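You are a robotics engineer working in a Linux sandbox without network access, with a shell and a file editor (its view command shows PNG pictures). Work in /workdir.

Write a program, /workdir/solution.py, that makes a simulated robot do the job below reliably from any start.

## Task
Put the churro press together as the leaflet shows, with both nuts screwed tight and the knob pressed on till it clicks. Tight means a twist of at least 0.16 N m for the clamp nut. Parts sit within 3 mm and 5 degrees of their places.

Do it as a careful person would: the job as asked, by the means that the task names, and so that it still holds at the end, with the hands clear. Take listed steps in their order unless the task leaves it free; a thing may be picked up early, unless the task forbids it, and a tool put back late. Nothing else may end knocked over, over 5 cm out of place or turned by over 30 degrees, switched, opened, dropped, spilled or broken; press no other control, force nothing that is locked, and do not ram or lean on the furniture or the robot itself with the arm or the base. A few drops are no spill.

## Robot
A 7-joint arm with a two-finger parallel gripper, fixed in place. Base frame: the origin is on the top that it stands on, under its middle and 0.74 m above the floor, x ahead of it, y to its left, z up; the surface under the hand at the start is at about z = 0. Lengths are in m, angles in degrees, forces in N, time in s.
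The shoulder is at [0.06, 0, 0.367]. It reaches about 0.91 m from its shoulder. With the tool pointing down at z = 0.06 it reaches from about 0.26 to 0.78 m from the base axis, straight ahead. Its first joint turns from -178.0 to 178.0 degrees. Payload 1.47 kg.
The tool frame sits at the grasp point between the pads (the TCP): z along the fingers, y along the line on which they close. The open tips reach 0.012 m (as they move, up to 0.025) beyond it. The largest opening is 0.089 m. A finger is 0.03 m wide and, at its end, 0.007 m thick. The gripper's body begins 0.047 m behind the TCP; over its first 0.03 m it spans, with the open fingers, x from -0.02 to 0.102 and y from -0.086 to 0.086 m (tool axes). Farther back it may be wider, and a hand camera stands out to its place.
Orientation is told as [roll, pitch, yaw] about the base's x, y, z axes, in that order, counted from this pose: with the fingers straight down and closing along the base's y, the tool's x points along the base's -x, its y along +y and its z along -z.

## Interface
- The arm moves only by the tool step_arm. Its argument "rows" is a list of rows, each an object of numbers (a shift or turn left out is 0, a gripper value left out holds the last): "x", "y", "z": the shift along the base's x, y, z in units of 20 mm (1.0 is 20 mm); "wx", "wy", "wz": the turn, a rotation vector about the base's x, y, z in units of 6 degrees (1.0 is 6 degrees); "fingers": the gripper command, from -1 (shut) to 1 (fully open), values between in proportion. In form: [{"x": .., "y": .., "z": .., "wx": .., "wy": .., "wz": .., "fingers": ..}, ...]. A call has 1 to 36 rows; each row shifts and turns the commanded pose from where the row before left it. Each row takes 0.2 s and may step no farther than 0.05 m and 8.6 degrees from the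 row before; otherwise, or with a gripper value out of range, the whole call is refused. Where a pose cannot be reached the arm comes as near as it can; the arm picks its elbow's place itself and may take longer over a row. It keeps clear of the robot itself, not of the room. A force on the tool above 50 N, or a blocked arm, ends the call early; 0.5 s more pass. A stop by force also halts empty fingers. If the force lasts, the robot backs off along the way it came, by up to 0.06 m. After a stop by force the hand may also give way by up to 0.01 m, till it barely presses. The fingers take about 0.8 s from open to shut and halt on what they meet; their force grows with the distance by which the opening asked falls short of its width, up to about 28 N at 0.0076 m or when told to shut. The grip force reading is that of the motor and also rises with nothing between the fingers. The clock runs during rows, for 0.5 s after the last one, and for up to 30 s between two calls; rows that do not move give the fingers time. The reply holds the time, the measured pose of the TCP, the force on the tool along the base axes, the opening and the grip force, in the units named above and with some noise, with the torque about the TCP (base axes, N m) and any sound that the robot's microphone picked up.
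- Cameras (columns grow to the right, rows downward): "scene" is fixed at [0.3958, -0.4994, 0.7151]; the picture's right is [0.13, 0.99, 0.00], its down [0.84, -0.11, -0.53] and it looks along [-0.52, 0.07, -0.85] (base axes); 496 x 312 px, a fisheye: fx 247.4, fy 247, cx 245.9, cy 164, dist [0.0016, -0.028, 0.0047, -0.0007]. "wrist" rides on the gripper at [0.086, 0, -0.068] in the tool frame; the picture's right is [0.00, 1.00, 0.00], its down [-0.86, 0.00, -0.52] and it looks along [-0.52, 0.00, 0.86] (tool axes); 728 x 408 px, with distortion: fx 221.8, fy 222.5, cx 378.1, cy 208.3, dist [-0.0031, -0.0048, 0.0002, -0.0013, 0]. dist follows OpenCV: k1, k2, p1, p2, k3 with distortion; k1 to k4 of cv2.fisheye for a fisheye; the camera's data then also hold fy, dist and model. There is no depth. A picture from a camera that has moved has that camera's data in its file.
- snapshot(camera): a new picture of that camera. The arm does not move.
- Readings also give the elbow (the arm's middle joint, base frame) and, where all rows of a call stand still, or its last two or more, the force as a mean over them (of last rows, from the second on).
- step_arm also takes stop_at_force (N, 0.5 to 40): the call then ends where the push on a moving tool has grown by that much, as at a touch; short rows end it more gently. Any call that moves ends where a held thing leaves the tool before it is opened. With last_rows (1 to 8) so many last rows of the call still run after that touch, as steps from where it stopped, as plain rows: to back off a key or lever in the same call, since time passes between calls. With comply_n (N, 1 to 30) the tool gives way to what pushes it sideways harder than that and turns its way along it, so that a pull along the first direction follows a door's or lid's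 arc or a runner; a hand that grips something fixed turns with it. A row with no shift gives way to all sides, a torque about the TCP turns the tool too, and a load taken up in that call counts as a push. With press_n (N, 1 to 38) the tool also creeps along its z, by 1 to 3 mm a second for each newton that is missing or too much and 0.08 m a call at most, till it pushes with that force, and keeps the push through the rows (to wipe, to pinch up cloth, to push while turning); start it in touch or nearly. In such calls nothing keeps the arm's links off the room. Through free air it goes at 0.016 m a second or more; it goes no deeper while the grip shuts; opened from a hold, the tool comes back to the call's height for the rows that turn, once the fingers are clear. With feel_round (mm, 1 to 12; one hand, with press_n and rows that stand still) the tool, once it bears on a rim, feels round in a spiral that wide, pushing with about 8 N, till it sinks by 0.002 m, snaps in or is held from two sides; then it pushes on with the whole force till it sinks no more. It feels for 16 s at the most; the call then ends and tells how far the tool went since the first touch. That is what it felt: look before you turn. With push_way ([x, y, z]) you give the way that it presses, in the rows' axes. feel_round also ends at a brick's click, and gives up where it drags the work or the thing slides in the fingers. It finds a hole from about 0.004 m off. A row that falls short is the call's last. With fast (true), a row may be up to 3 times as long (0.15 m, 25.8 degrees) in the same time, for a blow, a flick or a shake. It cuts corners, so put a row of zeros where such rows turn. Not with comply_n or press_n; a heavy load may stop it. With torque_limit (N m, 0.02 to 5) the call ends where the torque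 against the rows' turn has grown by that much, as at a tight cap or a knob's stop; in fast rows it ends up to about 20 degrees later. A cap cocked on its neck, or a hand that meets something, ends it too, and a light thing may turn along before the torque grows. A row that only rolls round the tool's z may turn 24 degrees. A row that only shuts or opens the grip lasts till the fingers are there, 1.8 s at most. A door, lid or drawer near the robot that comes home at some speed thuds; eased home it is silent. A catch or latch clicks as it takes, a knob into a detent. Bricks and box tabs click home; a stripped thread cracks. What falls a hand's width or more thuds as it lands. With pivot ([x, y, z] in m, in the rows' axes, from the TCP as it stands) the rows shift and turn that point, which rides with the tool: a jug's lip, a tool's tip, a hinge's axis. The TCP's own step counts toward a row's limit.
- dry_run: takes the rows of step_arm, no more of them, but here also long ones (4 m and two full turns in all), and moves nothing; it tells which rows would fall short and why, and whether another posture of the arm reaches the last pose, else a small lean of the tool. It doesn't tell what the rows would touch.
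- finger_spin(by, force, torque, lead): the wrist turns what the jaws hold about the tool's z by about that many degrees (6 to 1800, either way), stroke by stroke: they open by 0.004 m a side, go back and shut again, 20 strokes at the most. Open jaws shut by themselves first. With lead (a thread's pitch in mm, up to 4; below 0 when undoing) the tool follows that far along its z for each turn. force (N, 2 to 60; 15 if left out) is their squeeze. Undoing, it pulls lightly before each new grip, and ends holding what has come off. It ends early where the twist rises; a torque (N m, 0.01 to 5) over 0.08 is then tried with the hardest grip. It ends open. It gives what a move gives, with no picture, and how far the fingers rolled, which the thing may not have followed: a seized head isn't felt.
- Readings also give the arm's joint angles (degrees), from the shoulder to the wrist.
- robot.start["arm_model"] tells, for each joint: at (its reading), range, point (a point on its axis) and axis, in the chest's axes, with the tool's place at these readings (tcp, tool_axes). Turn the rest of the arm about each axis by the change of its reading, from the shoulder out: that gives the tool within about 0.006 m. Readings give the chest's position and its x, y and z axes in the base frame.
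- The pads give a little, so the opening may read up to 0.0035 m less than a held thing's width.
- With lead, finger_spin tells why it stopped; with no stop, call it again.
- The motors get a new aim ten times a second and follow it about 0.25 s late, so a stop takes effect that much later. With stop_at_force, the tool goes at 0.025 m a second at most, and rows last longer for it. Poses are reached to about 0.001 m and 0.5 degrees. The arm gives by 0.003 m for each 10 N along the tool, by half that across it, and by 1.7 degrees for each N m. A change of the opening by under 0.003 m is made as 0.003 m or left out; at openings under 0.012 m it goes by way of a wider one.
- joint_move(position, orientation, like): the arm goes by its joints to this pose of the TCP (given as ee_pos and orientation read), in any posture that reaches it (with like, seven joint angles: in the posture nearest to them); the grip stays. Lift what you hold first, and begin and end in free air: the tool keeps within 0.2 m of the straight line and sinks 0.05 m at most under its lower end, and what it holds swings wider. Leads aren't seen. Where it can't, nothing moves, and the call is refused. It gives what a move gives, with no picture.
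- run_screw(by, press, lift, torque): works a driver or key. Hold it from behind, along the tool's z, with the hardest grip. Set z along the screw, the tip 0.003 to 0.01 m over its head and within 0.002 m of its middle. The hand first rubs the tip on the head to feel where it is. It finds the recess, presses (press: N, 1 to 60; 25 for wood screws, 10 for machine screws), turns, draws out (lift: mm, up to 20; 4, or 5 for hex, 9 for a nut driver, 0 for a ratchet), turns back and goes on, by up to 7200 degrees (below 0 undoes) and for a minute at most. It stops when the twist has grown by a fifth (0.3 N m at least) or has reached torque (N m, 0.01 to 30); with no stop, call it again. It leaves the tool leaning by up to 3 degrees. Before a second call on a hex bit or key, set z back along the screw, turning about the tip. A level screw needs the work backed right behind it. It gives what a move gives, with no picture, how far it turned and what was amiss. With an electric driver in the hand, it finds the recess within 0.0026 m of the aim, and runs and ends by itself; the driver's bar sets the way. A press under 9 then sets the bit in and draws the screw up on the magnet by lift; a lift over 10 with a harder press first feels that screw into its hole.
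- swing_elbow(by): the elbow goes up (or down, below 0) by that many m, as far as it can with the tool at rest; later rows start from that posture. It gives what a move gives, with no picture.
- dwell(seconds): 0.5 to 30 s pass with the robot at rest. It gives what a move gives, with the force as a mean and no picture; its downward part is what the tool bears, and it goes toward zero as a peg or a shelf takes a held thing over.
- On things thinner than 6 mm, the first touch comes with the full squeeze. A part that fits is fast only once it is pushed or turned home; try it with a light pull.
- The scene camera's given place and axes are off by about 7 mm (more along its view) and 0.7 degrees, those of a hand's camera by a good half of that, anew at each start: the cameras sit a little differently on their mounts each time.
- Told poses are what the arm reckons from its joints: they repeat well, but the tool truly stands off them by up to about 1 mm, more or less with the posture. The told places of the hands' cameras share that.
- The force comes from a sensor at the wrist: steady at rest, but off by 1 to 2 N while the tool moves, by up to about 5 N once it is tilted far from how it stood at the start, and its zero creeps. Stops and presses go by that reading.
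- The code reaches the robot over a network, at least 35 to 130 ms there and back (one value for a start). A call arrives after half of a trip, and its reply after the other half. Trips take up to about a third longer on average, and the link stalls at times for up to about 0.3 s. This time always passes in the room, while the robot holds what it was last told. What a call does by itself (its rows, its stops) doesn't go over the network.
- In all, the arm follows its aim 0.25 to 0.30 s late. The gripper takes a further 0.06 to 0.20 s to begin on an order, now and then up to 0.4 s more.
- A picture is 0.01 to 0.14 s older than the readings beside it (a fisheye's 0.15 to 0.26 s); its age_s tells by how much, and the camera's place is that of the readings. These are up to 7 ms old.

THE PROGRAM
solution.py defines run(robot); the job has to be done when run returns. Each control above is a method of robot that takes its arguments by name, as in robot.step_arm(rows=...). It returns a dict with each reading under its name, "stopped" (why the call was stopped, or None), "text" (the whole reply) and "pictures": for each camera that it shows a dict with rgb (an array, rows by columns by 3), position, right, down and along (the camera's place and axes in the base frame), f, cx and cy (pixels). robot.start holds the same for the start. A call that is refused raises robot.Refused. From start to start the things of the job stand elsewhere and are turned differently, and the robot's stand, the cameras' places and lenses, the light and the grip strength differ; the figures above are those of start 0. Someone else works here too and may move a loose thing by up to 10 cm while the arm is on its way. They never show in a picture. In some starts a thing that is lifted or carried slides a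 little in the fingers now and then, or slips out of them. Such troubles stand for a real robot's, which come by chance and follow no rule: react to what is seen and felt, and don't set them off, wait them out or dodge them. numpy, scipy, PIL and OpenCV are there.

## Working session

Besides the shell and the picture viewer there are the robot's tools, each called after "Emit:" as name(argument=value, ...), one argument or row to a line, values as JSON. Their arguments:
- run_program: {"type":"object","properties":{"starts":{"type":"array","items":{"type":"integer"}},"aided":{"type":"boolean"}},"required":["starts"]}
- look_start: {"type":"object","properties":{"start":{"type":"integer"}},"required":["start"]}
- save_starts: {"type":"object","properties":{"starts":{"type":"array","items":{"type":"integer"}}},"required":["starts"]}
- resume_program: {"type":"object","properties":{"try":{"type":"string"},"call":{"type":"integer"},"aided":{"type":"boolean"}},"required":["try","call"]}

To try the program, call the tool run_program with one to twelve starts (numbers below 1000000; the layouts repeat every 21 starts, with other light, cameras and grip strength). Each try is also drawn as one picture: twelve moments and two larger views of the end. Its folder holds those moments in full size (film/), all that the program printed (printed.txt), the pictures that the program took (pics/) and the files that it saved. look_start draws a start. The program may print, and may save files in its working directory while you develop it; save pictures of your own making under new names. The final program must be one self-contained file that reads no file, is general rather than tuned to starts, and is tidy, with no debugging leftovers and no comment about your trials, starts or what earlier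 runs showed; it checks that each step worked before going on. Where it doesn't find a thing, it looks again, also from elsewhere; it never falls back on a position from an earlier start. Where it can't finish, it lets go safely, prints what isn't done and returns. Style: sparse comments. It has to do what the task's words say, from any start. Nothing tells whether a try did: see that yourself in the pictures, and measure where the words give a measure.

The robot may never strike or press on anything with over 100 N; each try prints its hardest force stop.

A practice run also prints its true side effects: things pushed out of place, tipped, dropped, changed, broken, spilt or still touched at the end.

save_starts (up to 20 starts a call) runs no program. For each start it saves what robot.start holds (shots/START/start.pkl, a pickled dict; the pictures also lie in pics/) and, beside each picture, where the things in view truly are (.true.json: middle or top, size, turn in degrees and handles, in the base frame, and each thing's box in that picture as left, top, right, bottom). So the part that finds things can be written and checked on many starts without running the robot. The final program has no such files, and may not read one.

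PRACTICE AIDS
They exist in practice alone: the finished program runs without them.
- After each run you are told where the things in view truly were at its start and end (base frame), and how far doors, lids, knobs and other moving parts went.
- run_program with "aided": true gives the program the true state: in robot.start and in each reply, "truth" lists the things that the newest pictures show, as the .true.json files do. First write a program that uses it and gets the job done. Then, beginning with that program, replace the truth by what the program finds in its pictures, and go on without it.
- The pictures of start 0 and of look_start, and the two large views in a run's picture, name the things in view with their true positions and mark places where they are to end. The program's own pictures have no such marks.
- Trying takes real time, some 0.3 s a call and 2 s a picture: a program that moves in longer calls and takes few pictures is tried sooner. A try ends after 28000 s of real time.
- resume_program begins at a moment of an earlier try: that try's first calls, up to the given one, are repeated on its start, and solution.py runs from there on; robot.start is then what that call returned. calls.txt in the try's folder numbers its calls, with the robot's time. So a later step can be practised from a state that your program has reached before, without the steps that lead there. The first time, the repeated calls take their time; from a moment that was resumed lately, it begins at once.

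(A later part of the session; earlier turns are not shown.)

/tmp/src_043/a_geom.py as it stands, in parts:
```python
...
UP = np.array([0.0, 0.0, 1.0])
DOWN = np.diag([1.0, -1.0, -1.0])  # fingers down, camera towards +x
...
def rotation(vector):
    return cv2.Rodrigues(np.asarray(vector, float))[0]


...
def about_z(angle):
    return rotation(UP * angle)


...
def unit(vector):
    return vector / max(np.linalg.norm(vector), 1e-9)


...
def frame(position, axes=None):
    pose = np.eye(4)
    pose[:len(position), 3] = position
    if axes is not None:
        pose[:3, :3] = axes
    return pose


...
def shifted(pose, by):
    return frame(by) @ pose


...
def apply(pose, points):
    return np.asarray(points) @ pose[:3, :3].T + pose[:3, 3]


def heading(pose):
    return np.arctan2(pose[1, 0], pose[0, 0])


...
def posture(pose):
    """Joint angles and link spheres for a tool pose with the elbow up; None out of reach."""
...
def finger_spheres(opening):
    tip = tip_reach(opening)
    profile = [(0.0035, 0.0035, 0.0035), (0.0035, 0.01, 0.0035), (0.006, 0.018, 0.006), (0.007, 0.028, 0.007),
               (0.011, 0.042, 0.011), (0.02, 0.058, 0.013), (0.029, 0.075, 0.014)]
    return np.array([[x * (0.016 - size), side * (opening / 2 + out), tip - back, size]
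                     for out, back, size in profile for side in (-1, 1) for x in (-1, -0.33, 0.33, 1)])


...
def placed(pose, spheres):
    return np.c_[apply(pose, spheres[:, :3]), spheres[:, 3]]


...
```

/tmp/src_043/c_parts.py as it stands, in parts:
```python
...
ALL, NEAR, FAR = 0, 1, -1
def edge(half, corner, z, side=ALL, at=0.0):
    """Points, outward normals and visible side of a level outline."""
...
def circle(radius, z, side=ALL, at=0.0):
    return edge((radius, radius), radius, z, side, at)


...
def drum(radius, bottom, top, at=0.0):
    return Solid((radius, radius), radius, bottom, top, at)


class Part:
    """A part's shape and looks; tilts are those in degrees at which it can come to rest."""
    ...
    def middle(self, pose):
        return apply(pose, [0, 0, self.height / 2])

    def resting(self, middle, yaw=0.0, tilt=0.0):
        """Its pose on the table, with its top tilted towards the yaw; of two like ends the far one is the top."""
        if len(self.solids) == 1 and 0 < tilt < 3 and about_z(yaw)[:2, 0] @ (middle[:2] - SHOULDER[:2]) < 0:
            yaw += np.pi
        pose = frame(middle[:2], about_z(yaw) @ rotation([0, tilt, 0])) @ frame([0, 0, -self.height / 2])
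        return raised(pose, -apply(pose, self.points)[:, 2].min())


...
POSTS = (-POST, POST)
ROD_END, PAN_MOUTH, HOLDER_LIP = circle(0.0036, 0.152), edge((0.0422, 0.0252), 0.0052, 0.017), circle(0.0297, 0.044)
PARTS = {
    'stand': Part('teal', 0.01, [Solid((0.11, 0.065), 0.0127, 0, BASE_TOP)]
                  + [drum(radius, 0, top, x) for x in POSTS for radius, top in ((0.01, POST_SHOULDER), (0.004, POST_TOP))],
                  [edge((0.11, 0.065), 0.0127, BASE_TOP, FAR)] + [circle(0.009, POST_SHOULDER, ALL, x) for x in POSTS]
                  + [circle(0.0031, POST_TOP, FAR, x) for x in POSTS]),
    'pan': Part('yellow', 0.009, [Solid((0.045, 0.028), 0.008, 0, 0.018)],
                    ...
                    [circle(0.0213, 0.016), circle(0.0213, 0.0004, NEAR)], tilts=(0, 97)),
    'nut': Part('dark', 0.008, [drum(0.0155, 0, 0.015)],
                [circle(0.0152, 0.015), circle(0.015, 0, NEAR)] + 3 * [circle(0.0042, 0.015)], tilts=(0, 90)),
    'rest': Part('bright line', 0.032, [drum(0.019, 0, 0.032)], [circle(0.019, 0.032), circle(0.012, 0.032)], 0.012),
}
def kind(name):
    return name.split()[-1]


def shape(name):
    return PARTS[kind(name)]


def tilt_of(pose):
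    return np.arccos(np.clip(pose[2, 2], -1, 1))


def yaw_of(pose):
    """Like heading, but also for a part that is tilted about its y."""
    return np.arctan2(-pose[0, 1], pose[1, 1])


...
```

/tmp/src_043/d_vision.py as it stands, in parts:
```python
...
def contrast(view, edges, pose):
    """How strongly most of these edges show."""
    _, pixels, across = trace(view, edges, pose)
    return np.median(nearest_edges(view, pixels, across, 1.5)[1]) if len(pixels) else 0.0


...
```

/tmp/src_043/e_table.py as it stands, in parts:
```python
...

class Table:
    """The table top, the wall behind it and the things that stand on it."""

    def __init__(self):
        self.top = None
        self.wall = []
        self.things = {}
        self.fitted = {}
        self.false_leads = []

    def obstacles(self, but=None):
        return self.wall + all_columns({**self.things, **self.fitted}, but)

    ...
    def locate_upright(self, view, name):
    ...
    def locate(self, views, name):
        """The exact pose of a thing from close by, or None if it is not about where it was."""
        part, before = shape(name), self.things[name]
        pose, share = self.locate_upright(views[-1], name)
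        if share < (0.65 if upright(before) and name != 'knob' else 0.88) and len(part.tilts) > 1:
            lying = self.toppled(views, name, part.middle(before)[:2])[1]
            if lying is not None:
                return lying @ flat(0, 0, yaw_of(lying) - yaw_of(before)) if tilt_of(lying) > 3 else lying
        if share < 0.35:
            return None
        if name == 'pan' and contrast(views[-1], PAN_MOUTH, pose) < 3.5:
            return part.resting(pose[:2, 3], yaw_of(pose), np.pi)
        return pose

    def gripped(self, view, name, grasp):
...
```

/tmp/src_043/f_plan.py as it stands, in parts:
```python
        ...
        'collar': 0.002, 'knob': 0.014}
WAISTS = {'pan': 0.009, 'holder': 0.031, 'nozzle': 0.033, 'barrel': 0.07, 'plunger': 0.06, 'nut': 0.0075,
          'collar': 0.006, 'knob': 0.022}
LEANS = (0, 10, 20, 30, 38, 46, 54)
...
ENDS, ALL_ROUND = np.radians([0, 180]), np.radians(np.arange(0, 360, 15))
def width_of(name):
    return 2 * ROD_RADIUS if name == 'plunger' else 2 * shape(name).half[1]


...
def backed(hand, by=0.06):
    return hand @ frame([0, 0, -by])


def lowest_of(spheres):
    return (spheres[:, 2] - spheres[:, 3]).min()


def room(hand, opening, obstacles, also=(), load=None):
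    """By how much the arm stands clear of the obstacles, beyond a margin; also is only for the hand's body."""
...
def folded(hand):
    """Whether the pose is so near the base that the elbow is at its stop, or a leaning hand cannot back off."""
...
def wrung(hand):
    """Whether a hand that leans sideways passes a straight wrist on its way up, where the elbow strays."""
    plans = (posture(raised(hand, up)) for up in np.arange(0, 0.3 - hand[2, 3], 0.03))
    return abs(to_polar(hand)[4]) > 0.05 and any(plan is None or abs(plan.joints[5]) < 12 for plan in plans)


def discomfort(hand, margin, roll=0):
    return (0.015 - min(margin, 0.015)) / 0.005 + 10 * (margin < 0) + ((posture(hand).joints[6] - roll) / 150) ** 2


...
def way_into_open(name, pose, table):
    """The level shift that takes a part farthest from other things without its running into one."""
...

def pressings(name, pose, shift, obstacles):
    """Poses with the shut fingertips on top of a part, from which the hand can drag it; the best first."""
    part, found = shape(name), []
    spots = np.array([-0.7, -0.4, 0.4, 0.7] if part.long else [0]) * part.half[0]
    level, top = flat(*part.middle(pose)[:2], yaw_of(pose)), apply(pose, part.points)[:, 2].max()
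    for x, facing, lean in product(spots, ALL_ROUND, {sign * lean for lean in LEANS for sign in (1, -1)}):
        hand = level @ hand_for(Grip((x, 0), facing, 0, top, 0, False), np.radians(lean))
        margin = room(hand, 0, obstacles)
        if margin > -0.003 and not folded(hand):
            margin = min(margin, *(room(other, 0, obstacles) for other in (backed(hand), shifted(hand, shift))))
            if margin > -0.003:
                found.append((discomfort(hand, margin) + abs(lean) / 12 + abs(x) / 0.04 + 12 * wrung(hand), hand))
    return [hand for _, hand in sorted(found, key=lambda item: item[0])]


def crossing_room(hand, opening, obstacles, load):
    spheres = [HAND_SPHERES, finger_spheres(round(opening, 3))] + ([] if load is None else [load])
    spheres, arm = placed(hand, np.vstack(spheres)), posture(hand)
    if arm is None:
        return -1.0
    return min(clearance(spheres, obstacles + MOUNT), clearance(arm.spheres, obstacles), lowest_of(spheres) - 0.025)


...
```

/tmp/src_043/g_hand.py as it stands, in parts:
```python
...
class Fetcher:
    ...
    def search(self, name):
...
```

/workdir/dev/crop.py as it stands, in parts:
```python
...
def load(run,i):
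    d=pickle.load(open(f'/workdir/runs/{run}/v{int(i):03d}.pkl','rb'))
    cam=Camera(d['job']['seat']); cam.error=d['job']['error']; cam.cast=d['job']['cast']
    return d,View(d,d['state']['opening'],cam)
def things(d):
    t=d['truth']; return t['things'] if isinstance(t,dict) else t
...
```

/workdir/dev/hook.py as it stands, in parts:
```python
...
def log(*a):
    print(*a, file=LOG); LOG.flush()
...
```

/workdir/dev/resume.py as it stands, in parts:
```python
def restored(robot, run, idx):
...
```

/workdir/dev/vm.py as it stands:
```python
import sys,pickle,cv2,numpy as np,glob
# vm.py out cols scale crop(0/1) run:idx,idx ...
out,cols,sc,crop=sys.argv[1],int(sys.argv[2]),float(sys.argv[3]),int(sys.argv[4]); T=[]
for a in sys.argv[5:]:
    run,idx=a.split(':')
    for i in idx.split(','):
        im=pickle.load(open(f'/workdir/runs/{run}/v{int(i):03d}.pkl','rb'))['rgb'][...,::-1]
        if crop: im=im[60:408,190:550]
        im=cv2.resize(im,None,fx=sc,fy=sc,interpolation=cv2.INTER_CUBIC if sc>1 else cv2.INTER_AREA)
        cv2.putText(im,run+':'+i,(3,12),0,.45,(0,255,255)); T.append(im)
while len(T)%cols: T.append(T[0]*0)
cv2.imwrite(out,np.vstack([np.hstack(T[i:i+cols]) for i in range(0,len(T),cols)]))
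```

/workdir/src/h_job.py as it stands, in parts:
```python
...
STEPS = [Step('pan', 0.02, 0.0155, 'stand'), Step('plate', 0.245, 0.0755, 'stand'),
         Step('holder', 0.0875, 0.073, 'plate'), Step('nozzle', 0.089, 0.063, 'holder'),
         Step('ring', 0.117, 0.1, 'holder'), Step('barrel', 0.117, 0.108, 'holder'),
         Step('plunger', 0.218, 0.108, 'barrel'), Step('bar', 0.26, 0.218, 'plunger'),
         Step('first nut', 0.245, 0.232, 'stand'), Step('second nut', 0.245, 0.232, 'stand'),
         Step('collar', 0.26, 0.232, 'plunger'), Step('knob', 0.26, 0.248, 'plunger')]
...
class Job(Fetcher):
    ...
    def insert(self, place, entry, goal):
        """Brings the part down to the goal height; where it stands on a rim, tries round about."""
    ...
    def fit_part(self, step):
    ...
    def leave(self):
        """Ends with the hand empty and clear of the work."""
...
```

View /tmp/a.png

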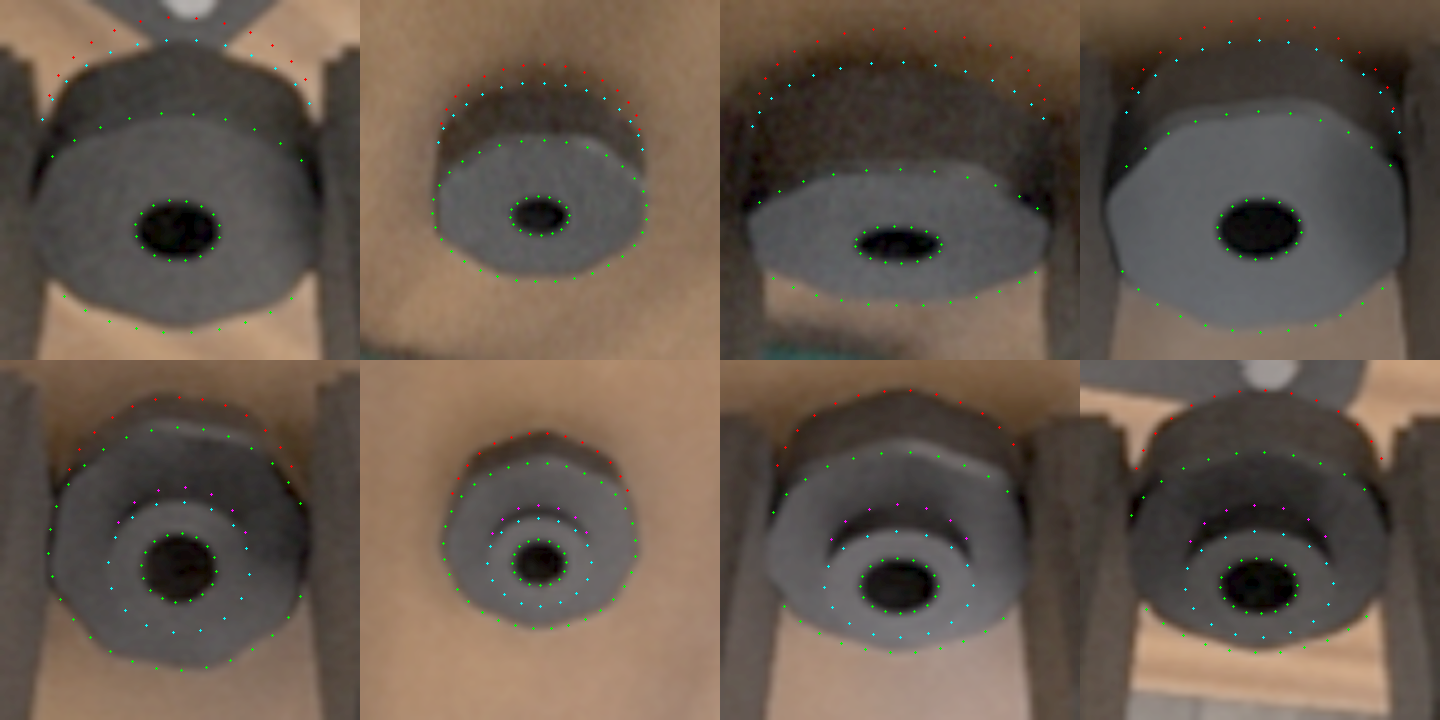

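```bash
cd /workdir && ./L 044_start237 '#604 ' 60 200 | grep -v '^  fit\|step_\|joint' | cut -c1-200 | head -32; echo =====;  ./L 044_start242 '#220 ' 80 200 | grep -v '^  fit\|step_\|joint' | cut -c1-200 | head -32; ls runs/044_start237/v*.pkl | tail -1; ls runs/044_start242/v*.pkl | tail -1
```

```text
! put_in Failed the part slipped out of the fingers
> mend collar
   #606 dwell 1 t 1343.7 [0.481, 0.2005, 0.1317] [-0.1, 0.4, 134.6] F [-0.1, -0.1, -0.2] M [0.0, -0.01, 0.0] op 0.0161 0.1 
< mend False
> take collar
> hover_over collar ()
> search collar
> survey 14
   #614 picture v111
   #617 picture v112
   #620 picture v113
   #624 picture v114
   #627 picture v115
   #631 picture v116
   #635 picture v117
< survey (v111 v112 v113 v114 v115 v116 v117)
< search True
> drag collar
! drag Failed there is no room to take the collar
! hover_over Failed there is no room to take the collar
! take Failed there is no room to take the collar
> mend collar
   #636 dwell 1 t 1384.2 [0.1942, -0.3007, 0.4205] [-0.1, -0.1, 156.0] F [-0.1, -0.2, -0.1] M [0.01, -0.02, -0.01] op 0.0889 0.1 
> follow_stand
   #648 picture v118
=====
< close_on True <0.1 0.3 105.7 h-174.9 t179.5>
< take None
> put_in barrel
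> turn_for barrel
< turn_for 5.236
! put_in Failed the part slipped out of the fingers
> mend barrel
   #223 dwell 1 t 380.7 [0.4839, 0.0747, 0.1871] [-0.4, 0.0, -170.1] F [-0.5, 0.4, -0.1] M [-0.04, -0.06, -0.01] op 0.0389 0.1 
< mend False
> take barrel
> hover_over barrel ()
> search barrel
> survey 14
   #234 picture v044
   #237 picture v045
   #241 picture v046
   #244 picture v047
   #248 picture v048
   #252 picture v049
   #255 picture v050
< survey (v44 v45 v46 v47 v48 v49 v50)
< search True
> drag barrel
! drag Failed there is no room to take the barrel
! hover_over Failed there is no room to take the barrel
! take Failed there is no room to take the barrel
> mend barrel
   #256 dwell 1 t 428.7 [0.194, -0.3007, 0.4204] [-0.1, -0.2, 156.0] F [-0.4, 0.5, 0.4] M [-0.05, -0.04, -0.02] op 0.0888 0.1 
> follow_stand
   #268 picture v051
   #271 picture v052
   #275 picture v053
runs/044_start237/v132.pkl
runs/044_start242/v065.pkl
```

```bash
cd /workdir && python3 dev/vm.py /tmp/a.png 2 1 0 044_start237:113,114,115,116 044_start242:46,47,48,45 && python3 - <<'E'
import sys; sys.path.insert(0,'/workdir/dev')
from crop import *
np.set_printoptions(precision=3,suppress=True)
for run,i,name in (('044_start237',118,'collar'),('044_start242',51,'barrel')):
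    d,v=load(run,i)
    tb=d['job']['table']
    p=tb['things'][name]
    print(name,shape(name).middle(p),np.degrees([yaw_of(p),tilt_of(p)]))
    print('leaflet',tb['things']['leaflet'][:2,3],np.degrees(heading(tb['things']['leaflet'])),'top',np.array(tb['top']),'wall',np.array(tb['wall']))
    for j in range(i-7,i):
        for t in things(load(run,j)[0]):
            if name in t['name'] or 'leaf' in t['name']: print(j,t)
E
```

```text
collar [0.512 0.23  0.006] [-0.  0.]
leaflet [0.493 0.456] -89.781314432621 top [ 0.287  0.239  0.004  0.405  0.619  0.     0.    -1.   ] wall [[ 1.187  0.243 -1.567  2.     0.5    0.     2.    -1.   ]]
111 {'name': 'stop collar', 'centre': [0.512, 0.23, 0.008], 'size': [0.028, 0.027, 0.012], 'yaw': -58.0, 'tilt': 8, 'foot_top_z': [-0.001, 0.016]}
112 {'name': 'stop collar', 'centre': [0.512, 0.23, 0.008], 'size': [0.028, 0.027, 0.012], 'yaw': -58.0, 'tilt': 8, 'foot_top_z': [-0.001, 0.016]}
113 {'name': 'stop collar', 'centre': [0.512, 0.23, 0.008], 'size': [0.028, 0.027, 0.012], 'yaw': -58.0, 'tilt': 8, 'foot_top_z': [-0.001, 0.016]}
114 {'name': 'stop collar', 'centre': [0.512, 0.23, 0.008], 'size': [0.028, 0.027, 0.012], 'yaw': -58.0, 'tilt': 8, 'foot_top_z': [-0.001, 0.016]}
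115 {'name': 'stop collar', 'centre': [0.512, 0.23, 0.008], 'size': [0.028, 0.027, 0.012], 'yaw': -58.0, 'tilt': 8, 'foot_top_z': [-0.001, 0.016]}
116 {'name': 'stop collar', 'centre': [0.512, 0.23, 0.008], 'size': [0.028, 0.027, 0.012], 'yaw': -58.0, 'tilt': 8, 'foot_top_z': [-0.001, 0.016]}
117 {'name': 'stop collar', 'centre': [0.512, 0.23, 0.008], 'size': [0.028, 0.027, 0.012], 'yaw': -58.0, 'tilt': 8, 'foot_top_z': [-0.001, 0.016]}
barrel [ 0.673 -0.075  0.025] [80. 90.]
leaflet [0.497 0.443] -90.0 top [ 0.289  0.24   0.     0.401  0.618  0.     0.    -1.   ] wall [[ 1.185  0.24  -1.571  2.     0.5    0.     2.    -1.   ]]
44 {'name': 'dough barrel', 'centre': [0.667, -0.075, 0.025], 'size': [0.051, 0.051, 0.11], 'yaw': -8.0, 'tilt': 90, 'foot_top_z': [-0.005, 0.055]}
45 {'name': 'dough barrel', 'centre': [0.667, -0.075, 0.025], 'size': [0.051, 0.051, 0.11], 'yaw': -8.0, 'tilt': 90, 'foot_top_z': [-0.005, 0.055]}
46 {'name': 'dough barrel', 'centre': [0.667, -0.075, 0.025], 'size': [0.051, 0.051, 0.11], 'yaw': -8.0, 'tilt': 90, 'foot_top_z': [-0.005, 0.055]}
47 {'name': 'dough barrel', 'centre': [0.667, -0.075, 0.025], 'size': [0.051, 0.051, 0.11], 'yaw': -8.0, 'tilt': 90, 'foot_top_z': [-0.005, 0.055]}
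48 {'name': 'dough barrel', 'centre': [0.667, -0.075, 0.025], 'size': [0.051, 0.051, 0.11], 'yaw': -8.0, 'tilt': 90, 'foot_top_z': [-0.005, 0.055]}
49 {'name': 'dough barrel', 'centre': [0.667, -0.075, 0.025], 'size': [0.051, 0.051, 0.11], 'yaw': -8.0, 'tilt': 90, 'foot_top_z': [-0.005, 0.055]}
50 {'name': 'dough barrel', 'centre': [0.667, -0.075, 0.025], 'size': [0.051, 0.051, 0.11], 'yaw': -8.0, 'tilt': 90, 'foot_top_z': [-0.005, 0.055]}
```

View /tmp/a.png

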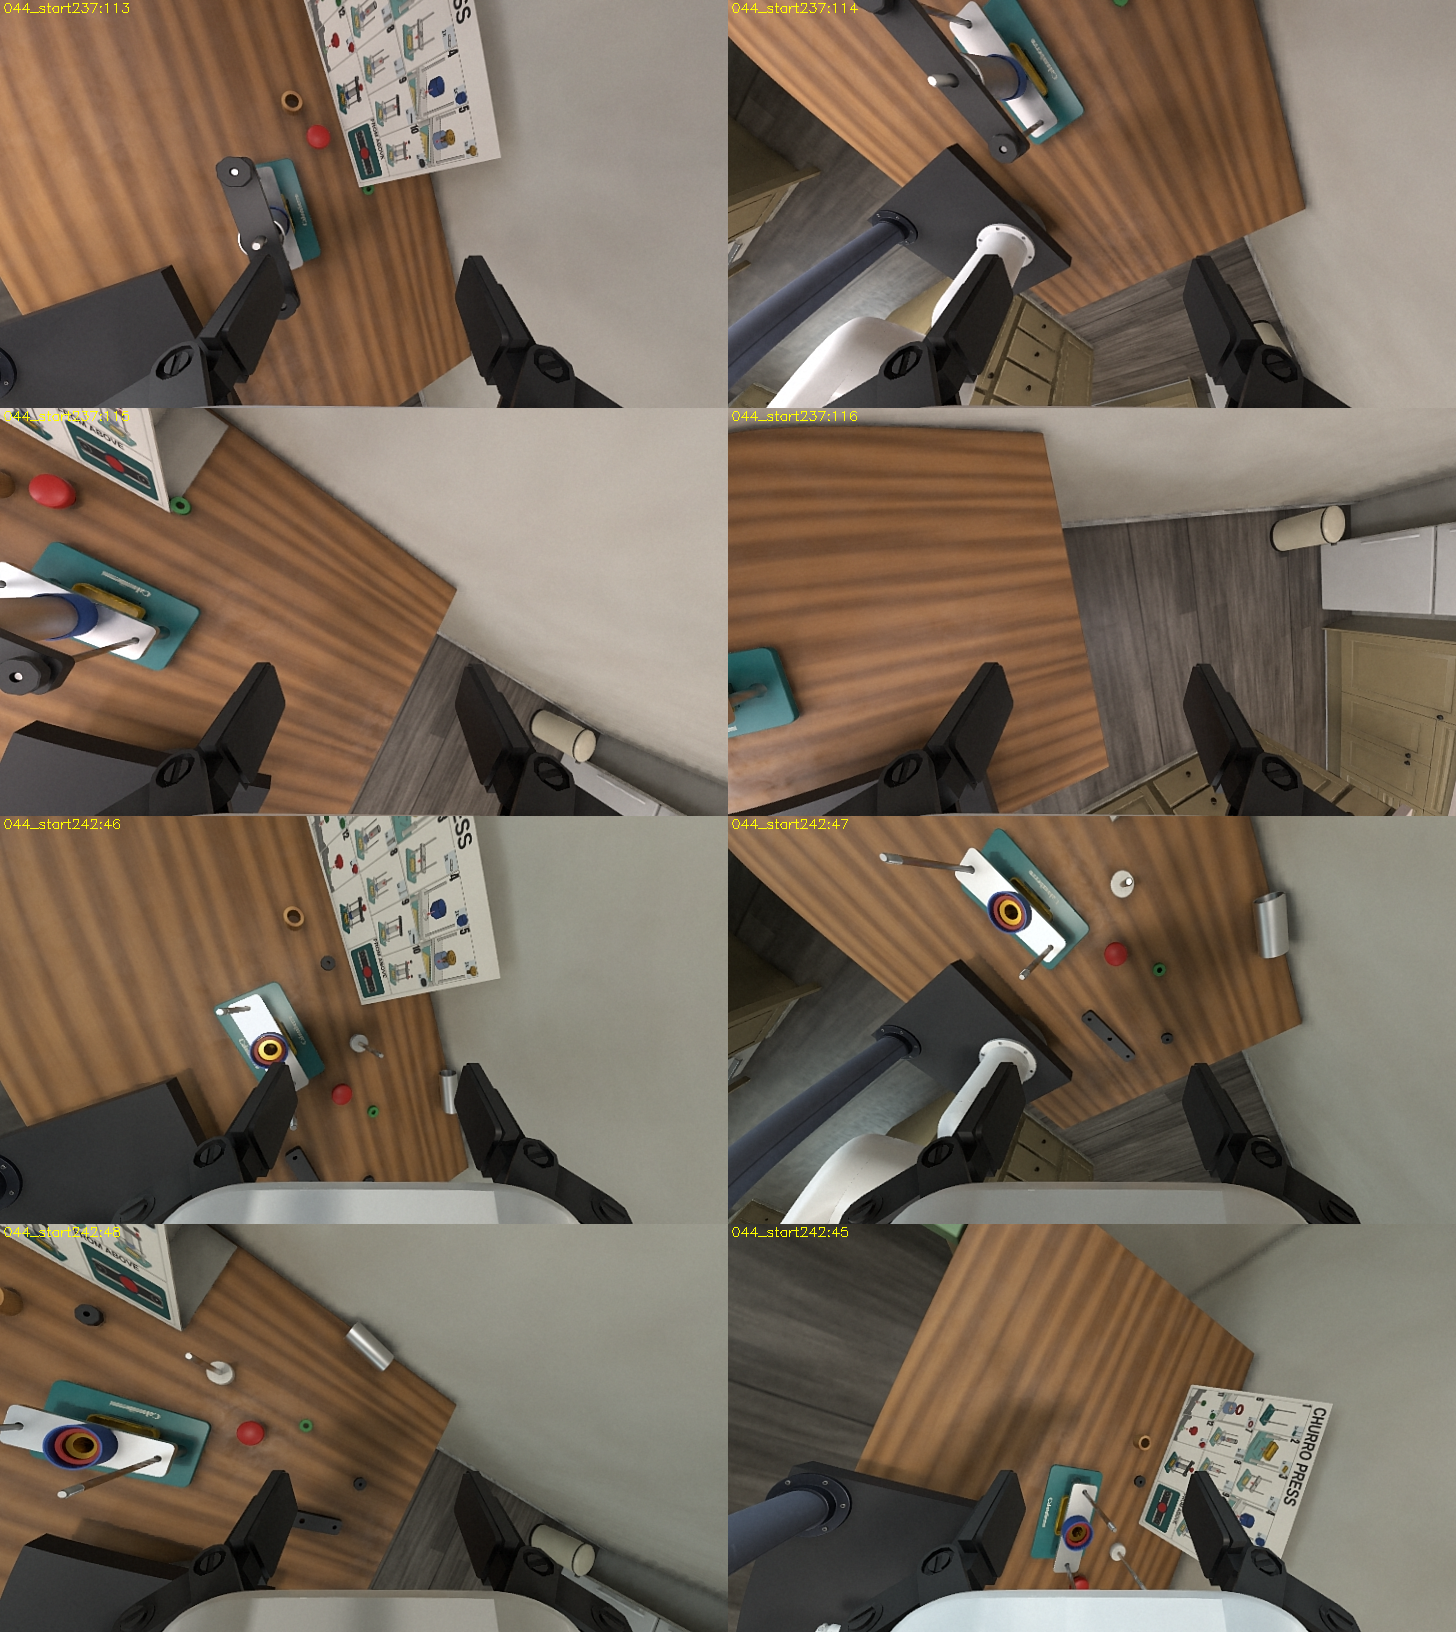

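```bash
cd /workdir && cat > dev/landings.py <<'E'
import sys,re,glob,pickle,numpy as np
N={'pan':'drip pan','plate':'bridge plate','holder':'nozzle holder','nozzle':'star nozzle','ring':'seal ring','barrel':'dough barrel','plunger':'dough plunger','bar':'guide bar','first nut':'clamp nut','second nut':'clamp nut','collar':'stop collar','knob':'palm knob'}
rows=[]
for run in sorted(glob.glob('/workdir/runs/'+sys.argv[1])):
    try: L=open(run+'/log.txt').read().split('\n')
    except: continue
    part=None
    for i,l in enumerate(L):
        if l.startswith('> fit_part'): part=l[11:].strip()
        if 'left the tool' in l and part in N:
            pos=np.array(eval(re.search(r'\[[^]]*\]',l).group(0)))
            vs=[int(m.group(1)) for x in L[i:] if (m:=re.search(r'picture v(\d+)',x))][:8]
            best=None
            for v in vs:
                try: d=pickle.load(open(f'{run}/v{v:03d}.pkl','rb'))
                except Exception: continue
                for t in d.get('truth') or []:
                    if t['name']==N[part] and not (part.endswith('nut') and t['centre'][2]>0.2):
                        dist=np.linalg.norm(np.array(t['centre'][:2])-pos[:2])
                        if best is None or dist<best[0]: best=(dist,t)
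            ok='together' in open(run+'/printed.txt').read()
            rows.append((part,run[-12:],round(pos[2],2),best and round(best[0],2),best and best[1]['tilt'],best and best[1]['centre'][2],'' if ok else 'FAIL'))
for r in sorted(rows,key=lambda r:r[0]): print(*r)
E
python3 dev/landings.py '0[34]*' | awk '{printf "%s | ", $0; if (NR%2==0) print ""}'
```

```text
bar 038_start146 0.13 0.0 0 0.007  | bar 042_start217 0.07 0.0 0 0.007  | 
barrel 039_start200 0.18 0.13 90 0.026  | barrel 044_start236 0.21 0.0 0 0.055  | 
barrel 044_start239 0.18 0.05 0 0.055  | barrel 044_start240 0.24 0.13 90 0.026 FAIL | 
barrel 044_start242 0.19 0.24 90 0.025 FAIL | collar /032_start55 0.13 0.01 0 0.006  | 
collar 038_start119 0.14 0.0 0 0.006  | collar 040_start209 0.07 0.0 0 0.006  | 
collar 044_start237 0.13 0.04 8 0.008 FAIL | first nut 044_start240 0.07 0.05 180 0.008 FAIL | 
first nut 044_start240 0.26 0.44 0 0.008 FAIL | holder 038_start119 0.12 0.07 0 0.022  | 
holder 039_start201 0.09 0.0 0 0.022  | knob /031_start36 0.11 0.23 58 0.02  | 
knob 038_start157 0.17 0.08 180 0.017  | knob 038_start157 0.08 0.06 58 0.02  | 
knob 040_start121 0.11 0.13 58 0.02  | knob 042_start222 0.08 0.05 180 0.017  | 
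nozzle /032_start55 0.09 0.0 0 0.019  | nozzle 044_start237 0.12 0.07 59 0.016 FAIL | 
nozzle 044_start237 0.12 0.06 59 0.016 FAIL | pan /032_start52 0.22 0.03 0 0.024  | 
pan /032_start59 0.23 0.02 0 0.009  | pan 039_start200 0.15 0.03 0 0.024  | 
pan 044_start243 0.2 0.03 0 0.024  | plate /031_start34 0.12 0.02 0 0.081  | 
plate /031_start36 0.07 0.01 0 0.006  | plate 038_start121 0.32 0.21 172 0.016 FAIL | 
plate 040_start204 0.07 0.06 0 0.006  | plate 040_start208 0.16 0.06 0 0.006  | 
plate 042_start220 0.16 0.02 5 0.014  | plate 044_start236 0.1 0.04 0 0.006  | 
plunger 038_start121 0.4 0.08 91 0.021 FAIL | plunger 040_start206 0.19 0.0 0 0.076 FAIL | 
plunger 040_start206 0.22 0.19 97 0.014 FAIL | plunger 040_start208 0.19 0.0 0 0.076  | 
plunger 044_start239 0.23 0.18 97 0.014  | ring /031_start46 0.19 0.13 0 0.004  | 
ring 038_start100 0.17 0.0 0 0.104  | ring 039_start121 0.22 0.03 180 0.004  | 
ring 039_start121 0.07 0.0 180 0.004  | ring 042_start215 0.13 0.04 159 0.012  | 
ring 042_start222 0.03 0.01 23 0.013  | ring 042_start222 0.07 0.0 0 0.004  | 
```

```bash
cd /workdir && cp -r src /tmp/src_044 && cat > /tmp/nut_eval.py <<'E'
import sys,re,glob; sys.path.insert(0,'/workdir/dev')
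from crop import *
import crop
old=PARTS['nut']
new=Part('dark', 0.009, [drum(0.008, 0, 0.004), drum(0.0155, 0.004, 0.015)],
                [circle(0.0152, 0.015), circle(0.015, 0.0045, NEAR)] + 3 * [circle(0.0042, 0.015)], tilts=(0, 90))
BOSS=circle(0.008,0.015,NEAR)
R=[]
for run in sorted(glob.glob('/workdir/runs/04[024]*')):
    r=run.split('/')[-1]
    for m in re.finditer(r'> locate \(v\d+ v(\d+)\) (\w+ nut)',open(run+'/log.txt').read()):
        d,v=load(r,m.group(1)); name=m.group(2)
        tb=Table(); tb.__dict__.update(d['job']['table'])
        c=tb.things[name][:3,3]
        tt=[t for t in things(d) if 'nut' in t['name']]
        if not tt: continue
        t=min(tt,key=lambda t:np.linalg.norm(np.array(t['centre'])-c))
        out=[]
        for P in (old,new):
            PARTS['nut']=P
            pose,share=tb.locate_upright(v,name)
            if pose is None: break
            out+=[share,np.linalg.norm(pose[:2,3]-t['centre'][:2])*1e3,contrast(v,P.edges,pose)]
        else:
            ray=unit(v.pose[:3,3]-pose[:3,3])
            R.append([t['tilt'],*out,contrast(v,BOSS,pose),np.degrees(np.arccos(ray[2]))])
            if t['tilt']>5 or R[-1][-2]>1.8: print(r,m.group(1),np.round(R[-1],2))
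R=np.array(R); U=R[R[:,0]<5]
np.set_printoptions(precision=2,suppress=True)
print(len(U)); print(np.percentile(U,[0,5,50,95,100],axis=0))
E
python3 /tmp/nut_eval.py
```

```text
040_start212 69 [ 0.    0.77  0.98 15.86  0.82  0.86 15.26  1.87 27.44]
042_start214 73 [ 0.    0.81  1.19 11.02  0.85  1.08 11.15  1.91 30.08]
042_start214 79 [ 0.    0.79  1.46 10.56  0.8   1.38 10.62  2.51 46.02]
042_start217 74 [ 0.    0.65  3.17  6.27  0.66  3.06  7.12  3.21 45.6 ]
044_start239 102 [ 0.    0.79  0.4  13.61  0.8   0.54 13.55  1.96 43.76]
044_start240 106 [180.     0.77   0.29  10.72   0.75   0.3   10.68   3.39  11.91]
044_start240 109 [180.     0.7    0.92  14.33   0.57   0.95  14.39   9.37  29.43]
95
[[ 0.    0.62  0.07  5.38  0.66  0.04  5.38  0.    2.19]
 [ 0.    0.72  0.14  8.    0.79  0.17  8.15  0.39 21.56]
 [ 0.    0.79  0.9  12.53  0.84  0.86 12.57  0.78 29.05]
 [ 0.    0.84  1.65 16.16  0.89  1.62 16.09  1.79 45.39]
 [ 0.    0.89  3.17 17.49  0.96  3.06 17.57  3.21 54.99]]
```

```bash
cd /workdir && cat dev/resume.py; ls dev; cat dev/t_dump.py
```

```text
def restored(robot, run, idx):
    p = pickle.load(open(f'/workdir/runs/{run}/v{idx:03d}.pkl', 'rb')); s = p['job']; spy = Spy(robot)
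    spy.start = spy.last = dict(p['state'], pictures={'wrist': p}); j = Job(spy)
    j.camera.error, j.camera.cast = s['error'], s['cast']; j.table.__dict__.update(s['table'])
    if 'seat' in s: j.camera.seat = s['seat']
    j.name, j.held, j.arm.holding = s['name'], s['held'], s['holding']
    if j.name: j.grip = Grip(*s['grip']) if s.get('grip') else [g for g in grips(j.name) if g.fits][0]
    j.arm.rest(); j.arm.aim = j.arm.pose
    if j.arm.holding: j.held_view = j.look()
    return j
def guarded(f):
    def run(robot):
        try: f(robot)
        except Exception:
            log(traceback.format_exc()); print(traceback.format_exc().split('\n')[-2])
    return run
base.py
base2.py
col.py
crop.py
ev.pkl
hook.py
kin.py
landings.py
lib.py
m.png
m1.py
m2.png
m2.py
m3.py
meas.py
mont.py
mv.py
o2.py
off.py
off2.py
ov.py
over.py
over0.png
over1.png
resume.py
sharp.py
snapmont.py
src_022
t1.py
t10.py
t11.py
t12.py
t13.py
t14.py
t15.py
t16.py
t17.py
t18.py
t19.py
t2.py
t20.py
t21.py
t22.py
t23.py
t24.py
t25.py
t26.py
t27.py
t28.py
t29.py
t3.py
t30.py
t31.py
t32.py
t33.py
t34.py
t35.py
t36.py
t37.py
t4.py
t5.py
t6.py
t7.py
t8.py
t9.py
t_dump.py
t_go.py
t_noz.py
t_pl.py
t_survey.py
t_topple.py
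t_touch.py
tune.py
vis.py
vm.py
w0.png
w1.png
w2.png
x1.pkl
def dump(j, name, x, y, z):
    j.take(name); step = [s for s in STEPS if s.name == name][0]
    spot = j.stand @ frame([x, y, 0]); best = None
    for turn in np.radians(np.arange(0, 360, 15)):
        hand = j.hand_at(spot @ flat(0, 0, turn), z)
        m = min(room(raised(hand, u), j.grip.width + j.grip.spare, j.table.obstacles()) for u in (0, .05, .1, .15))
        if best is None or m > best[0]: best = m, hand
    log('DUMP', name, best[0]); j.go(best[1], 0.3); j.let_go(); j.arm.rest(1); j.arm.lift(0.1); j.rise()
@guarded
def run(robot):
    j = restored(robot, '040_start203', 27); arm = j.arm
    j.verify(STEPS[2], j.look())
    for n in ('collar', 'bar'):
        j.drag(n); j.look()
    dump(j, 'nozzle', 0.0, 0.055, 0.06)
    j.fit_part(STEPS[3]); print('nozzle ok')
    dump(j, 'ring', 0.03, -0.06, 0.07)
    j.fit_part(STEPS[4]); print('ring ok')
    for n, x, y in (('collar', -0.05, 0.05), ('knob', 0.06, 0.055), ('first nut', -0.06, -0.05)):
        dump(j, n, x, y, 0.05)
        j.take(n); j.set_down(); print(n, 'retaken')
```

```bash
cd /workdir && python3 - <<'E'
def sub(p,old,new):
    s=open(p).read(); assert s.count(old)==1,(p,old,s.count(old)); open(p,'w').write(s.replace(old,new))
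sub('src/c_parts.py',"""    'nut': Part('dark', 0.008, [drum(0.0155, 0, 0.015)],
                [circle(0.0152, 0.015), circle(0.015, 0, NEAR)] + 3 * [circle(0.0042, 0.015)], tilts=(0, 90)),
""","""    'nut': Part('dark', 0.008, [drum(0.008, 0, 0.004), drum(0.0155, 0.004, 0.015)],
                [circle(0.0152, 0.015), circle(0.015, 0.0045, NEAR)] + 3 * [circle(0.0042, 0.015)], tilts=(0, 90)),
""")
sub('src/c_parts.py',"""ROD_END, PAN_MOUTH, HOLDER_LIP = circle(0.0036, 0.152), edge((0.0422, 0.0252), 0.0052, 0.017), circle(0.0297, 0.044)
""","""ROD_END, PAN_MOUTH = circle(0.0036, 0.152), edge((0.0422, 0.0252), 0.0052, 0.017)
HOLDER_LIP, NUT_BOSS = circle(0.0297, 0.044), circle(0.008, 0.015, NEAR)
""")
sub('src/e_table.py',"""        if name == 'pan' and contrast(views[-1], PAN_MOUTH, pose) < 3.5:
            return part.resting(pose[:2, 3], yaw_of(pose), np.pi)
        return pose
""","""        if overturned(views[-1], name, pose, before):
            return part.resting(pose[:2, 3], yaw_of(pose), np.pi)
        return pose
""")
sub('src/e_table.py',"""class Table:
""","""def overturned(view, name, pose, before):
    \"\"\"Whether the pan or a nut shows its underside; a nut's boss is only told with the fingers straight down.\"\"\"
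    if kind(name) == 'nut':
        return contrast(view, NUT_BOSS, pose) > 2.8 if view.hand[2, 2] < -0.99 else tilt_of(before) > 3
    return name == 'pan' and contrast(view, PAN_MOUTH, pose) < 3.5


class Table:
""")
sub('src/f_plan.py',"'plunger': 0.06, 'nut': 0.0075,","'plunger': 0.06, 'nut': 0.0095,")
E
cat > dev/t_nut.py <<'E'
@guarded
def run(robot):
    j = restored(robot, '044_start240', 104); arm = j.arm
    j.search('first nut')
    j.fit_part(STEPS[8]); print('nut ok'); j.leave()
E
./build.sh dev/resume.py dev/t_nut.py; sed -n '535,538p' runs/044_start240/calls.txt
```

```text
535 920.8 s step_arm
536 921.8 s step_arm
537 921.9 s snapshot
538 923.4 s dry_run
```

Emit:
resume_program(
  try="044_start240",
  call=536,
  aided=true,
)

```text
start 240: the program ran to its end; ended at 1431 s after 206 calls; force stops 0; side effects: none; picture: runs/045_start240/film.png
truly, at the start (base frame, m): press stand middle [0.51, -0.132, 0.122], turned -48.0 degrees; drip pan middle [0.362, -0.018, 0.009], turned -35.0 degrees; bridge plate middle [0.24, -0.079, 0.006], turned -66.0 degrees; nozzle holder middle [0.191, 0.185, 0.022], turned 144.0 degrees; star nozzle middle [0.594, -0.03, 0.019], turned 74.0 degrees; seal ring middle [0.393, 0.117, 0.004], turned -43.0 degrees; dough barrel middle [0.454, -0.336, 0.055], turned -157.0 degrees; dough plunger middle [0.839, -0.271, 0.076], turned -11.0 degrees; guide bar middle [0.639, -0.461, 0.007], turned -116.0 degrees; stop collar middle [0.633, -0.279, 0.006], turned 22.0 degrees; clamp nut middle [0.415, 0.224, 0.008], turned 118.0 degrees; clamp nut middle [0.762, -0.329, 0.008], turned -53.0 degrees; palm knob middle [0.716, -0.092, 0.017], turned -111.0 degrees
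truly, at the end (base frame, m): press stand middle [0.51, -0.132, 0.122], turned -48.0 degrees; drip pan middle [0.511, -0.133, 0.024], turned 132.0 degrees; bridge plate middle [0.51, -0.133, 0.081], turned -48.0 degrees; nozzle holder middle [0.51, -0.132, 0.095], turned 121.0 degrees; dough barrel middle [0.51, -0.132, 0.163], turned -38.0 degrees; dough plunger middle [0.511, -0.132, 0.184], turned -7.0 degrees; guide bar middle [0.51, -0.132, 0.225], turned -48.0 degrees; stop collar middle [0.633, -0.279, 0.006], turned 22.0 degrees; clamp nut middle [0.415, 0.224, 0.008], turned 118.0 degrees; clamp nut middle [0.562, -0.19, 0.24], turned -159.0 degrees; palm knob middle [0.716, -0.092, 0.017], turned -111.0 degrees
Setback with the first nut: the part slipped out of the fingers.
nut ok
```

```bash
cd /workdir && cat > dev/story.py <<'E'
import sys,re,pickle
run,name=sys.argv[1],sys.argv[2]
for l in open(f'/workdir/runs/{run}/log.txt'):
    l=l.rstrip()
    if m:=re.search(r'picture v(\d+)',l):
        d=pickle.load(open(f'/workdir/runs/{run}/v{m.group(1)}.pkl','rb'))
        ts=[(t['centre'],t['yaw'],t['tilt']) for t in d.get('truth') or [] if name in t['name']]
        if ts!=globals().get('last'): print('      v'+m.group(1),ts)
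        last=ts
    elif re.match(r'< (locate|close_on|hover_over None|spot_for|search|drag|verify)|! |> drag|> set_down',l) or 'left the tool' in l or 'thud' in l or 'leant' in l: print(l[:int(sys.argv[3]) if len(sys.argv)>3 else 110])
E
python3 dev/story.py 045_start240 nut
```

```text
      v000 [([0.415, 0.224, 0.008], 118.0, 0), ([0.742, -0.381, 0.008], 7.0, 180)]
< search True
< locate <742.2 -380.8 0.0 h-0.0 t0.0>
      v009 [([0.415, 0.224, 0.008], 118.0, 0), ([0.741, -0.382, 0.008], 6.0, 180)]
< close_on True <-10.1 0.5 27.5 h152.1 t160.1>
> set_down
< spot_for_held (<609.3 -384.0 29.3 h145.3 t160.1> ((<742.1 -380.8 75.3 h150.7 t160.0> <742.1 -380.8 100.0 h15
      v010 []
< locate <608.6 -384.7 15.0 h-5.0 t180.0>
< hover_over None
< locate <608.8 -383.8 15.0 h-5.0 t180.0>
      v014 [([0.415, 0.224, 0.008], 118.0, 0), ([0.608, -0.385, 0.008], -13.0, 180)]
< close_on True <-4.2 -0.2 18.7 h161.2 t54.0>
> set_down
< spot_for_held (<591.1 -396.4 29.2 h35.0 t146.0> ((<598.7 -376.7 73.6 h145.0 t126.0> <598.7 -376.7 103.6 h145
      v015 [([0.415, 0.224, 0.008], 118.0, 0), ([0.608, -0.385, 0.015], -55.0, 90)]
< locate <602.6 -392.9 15.4 h60.0 t90.0>
      v017 [([0.415, 0.224, 0.008], 118.0, 0), ([0.607, -0.384, 0.015], -57.0, 90)]
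< close_on True <-5.9 -0.0 17.5 h179.8 t100.1>
> set_down
< spot_for_held (<596.9 -376.0 25.3 h145.0 t122.0> ((<606.8 -385.5 76.6 h-120.0 t170.0> <606.8 -385.5 100.0 h-
   #97 step_ 14 t 1096.3 [0.6028, -0.3832, 0.0996] [0.2, 0.0, -155.1] F [-0.2, -0.7, 0.1] M [0.08, -0.02, 0.0]
! set_down Failed the part slipped out of the fingers
! take Failed the part slipped out of the fingers
      v018 [([0.415, 0.224, 0.008], 118.0, 0), ([0.399, -0.325, 0.015], -41.0, 90)]
< search True
< locate <403.8 -320.2 15.4 h-135.0 t90.0>
< hover_over None
< locate <403.8 -320.2 15.4 h-135.0 t90.0>
< close_on True <-0.8 0.1 25.9 h0.1 t143.8>
> set_down
< spot_for_held (<373.2 -331.0 28.0 h25.0 t154.0> ((<388.4 -335.6 76.4 h-135.0 t126.0> <388.4 -335.6 100.0 h-1
      v030 [([0.415, 0.224, 0.008], 118.0, 0), ([0.382, -0.327, 0.008], 91.0, 0)]
< locate <382.8 -326.7 0.0 h24.1 t0.0>
      v032 [([0.415, 0.224, 0.008], 118.0, 0), ([0.382, -0.327, 0.008], 91.0, 1)]
< close_on True <-0.8 0.5 27.9 h111.1 t179.9>
      v033 [([0.415, 0.224, 0.008], 118.0, 0), ([0.562, -0.189, 0.278], -159.0, 0)]
      v034 [([0.415, 0.224, 0.008], 118.0, 0), ([0.562, -0.19, 0.248], -158.0, 0)]
      v035 [([0.415, 0.224, 0.008], 118.0, 0), ([0.562, -0.19, 0.24], -159.0, 0)]
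< verify True
```

```bash
cd /workdir && python3 - <<'E'
def sub(p,old,new):
    s=open(p).read(); assert s.count(old)==1,(p,old,s.count(old)); open(p,'w').write(s.replace(old,new))
s=open('src/f_plan.py').read()
a=s.index('def pressings('); b=s.index('def crossing_room(')
s=s[:a]+'''def rolls(name, pose):
    return 0.5 < tilt_of(pose) < 2.6 and not shape(name).long


def touch_points(name, pose, shift):
    """Where fingertips can draw a part from, the best first: behind one that rolls, else on its top."""
    part, ahead = shape(name), unit(shift)
    if rolls(name, pose):
        waist, radius = apply(pose, UP * WAISTS[kind(name)]), width_of(name) / 2
        across = pose[:3, 1] * (pose[:3, 1] @ ahead)
        return [waist + UP * radius - across * back for back in (radius + 0.008, 0.7 * radius, 0.4 * radius)]
    middle = np.r_[part.middle(pose)[:2], apply(pose, part.points)[:, 2].max()]
    along = np.array([-0.4, 0.4, -0.7, 0.7] if part.long else [0]) * part.half[0]
    return [middle + about_z(yaw_of(pose))[:, 0] * x + ahead * part.half[1] * y for y in (0, 0.6) for x in along]


def pressings(name, pose, shift, obstacles):
    """Poses with the shut fingertips at a part, from which the hand can drag it; the best first."""
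    found, leans = [], {(a * lean, b * lean) for lean in LEANS for a, b in ((1, 0), (-1, 0), (0, 1), (0, -1))}
    for facing, lean in product(ALL_ROUND, leans):
        turned = frame([0], about_z(facing) @ rotation(np.radians([*lean, 0])) @ DOWN)
        tips = placed(turned, finger_spheres(0))
        touching = np.r_[tips[tips[:, 2] - tips[:, 3] < lowest_of(tips) + 0.001, :2].mean(axis=0), lowest_of(tips)]
        for rank, point in enumerate(touch_points(name, pose, shift)):
            hand = shifted(turned, point - touching)
            end = shifted(hand, shift - UP * rolls(name, pose) * point[2] / 2)
            margin = room(hand, 0, obstacles)
            if margin > -0.003 and not folded(hand):
                margin = min(margin, room(backed(hand), 0, obstacles), room(end, 0, obstacles))
                if margin > -0.003:
                    found.append((discomfort(hand, margin) + np.hypot(*lean) / 12 + 2 * rank + 12 * wrung(hand), hand))
    return [hand for _, hand in sorted(found, key=lambda item: item[0])]


'''+s[b:]
open('src/f_plan.py','w').write(s)
E
cat > /tmp/pr.py <<'E'
import sys,time; sys.path.insert(0,'/workdir/dev')
from crop import *
np.set_printoptions(precision=3,suppress=True)
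for run,i,name in (('044_start237',118,'collar'),('044_start242',51,'barrel'),('040_start206',None,'plunger')):
    if i is None: i=len(__import__('glob').glob(f'/workdir/runs/{run}/v*.pkl'))-1
    d,v=load(run,i); tb=Table(); tb.__dict__.update(d['job']['table'])
    pose=tb.things[name]; t=time.time()
    shift=way_into_open(name,pose,tb); H=pressings(name,pose,shift,tb.obstacles(but=name))
    print(name,shape(name).middle(pose),shift,len(H),time.time()-t,touch_points(name,pose,shift))
    for h in H[:5]: print('  ',h[:3,3],h[:3,2],h[:3,1],round(room(h,0,tb.obstacles(but=name)),4),posture(h).joints.round(),wrung(h))
E
python3 /tmp/pr.py
```

```text
collar [0.512 0.23  0.006] [-0.077 -0.021  0.   ] 4 0.6929385662078857 [array([0.512, 0.23 , 0.012]), array([0.504, 0.228, 0.012])]
   [0.507 0.216 0.033] [-0.186  0.695 -0.695] [ 0.18  -0.671 -0.719] -0.0024 [ 10.  45.   0. 111.  65.  52. -60.] False
   [0.507 0.216 0.033] [-0.186  0.695 -0.695] [-0.18   0.671  0.719] -0.0024 [ 10.  45.   0. 111.  65.  52. 120.] False
   [0.508 0.213 0.031] [-0.209  0.781 -0.588] [ 0.152 -0.568 -0.809] -0.0017 [  6.  49.   0. 108.  67.  60. -64.] False
   [0.508 0.213 0.031] [-0.209  0.781 -0.588] [-0.152  0.568  0.809] -0.0017 [  6.  49.   0. 108.  67.  60. 116.] False
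barrel [ 0.673 -0.075  0.025] [-0.08  0.    0.  ] 0 0.8204782009124756 [array([ 0.708, -0.066,  0.051]), array([ 0.693, -0.063,  0.051]), array([ 0.685, -0.062,  0.051])]
plunger [ 0.933 -0.033  0.014] [-0.069 -0.04   0.   ] 0 0.43885064125061035 [array([ 0.917, -0.027,  0.02 ]), array([ 0.917, -0.031,  0.02 ]), array([ 0.917, -0.032,  0.02 ])]
```

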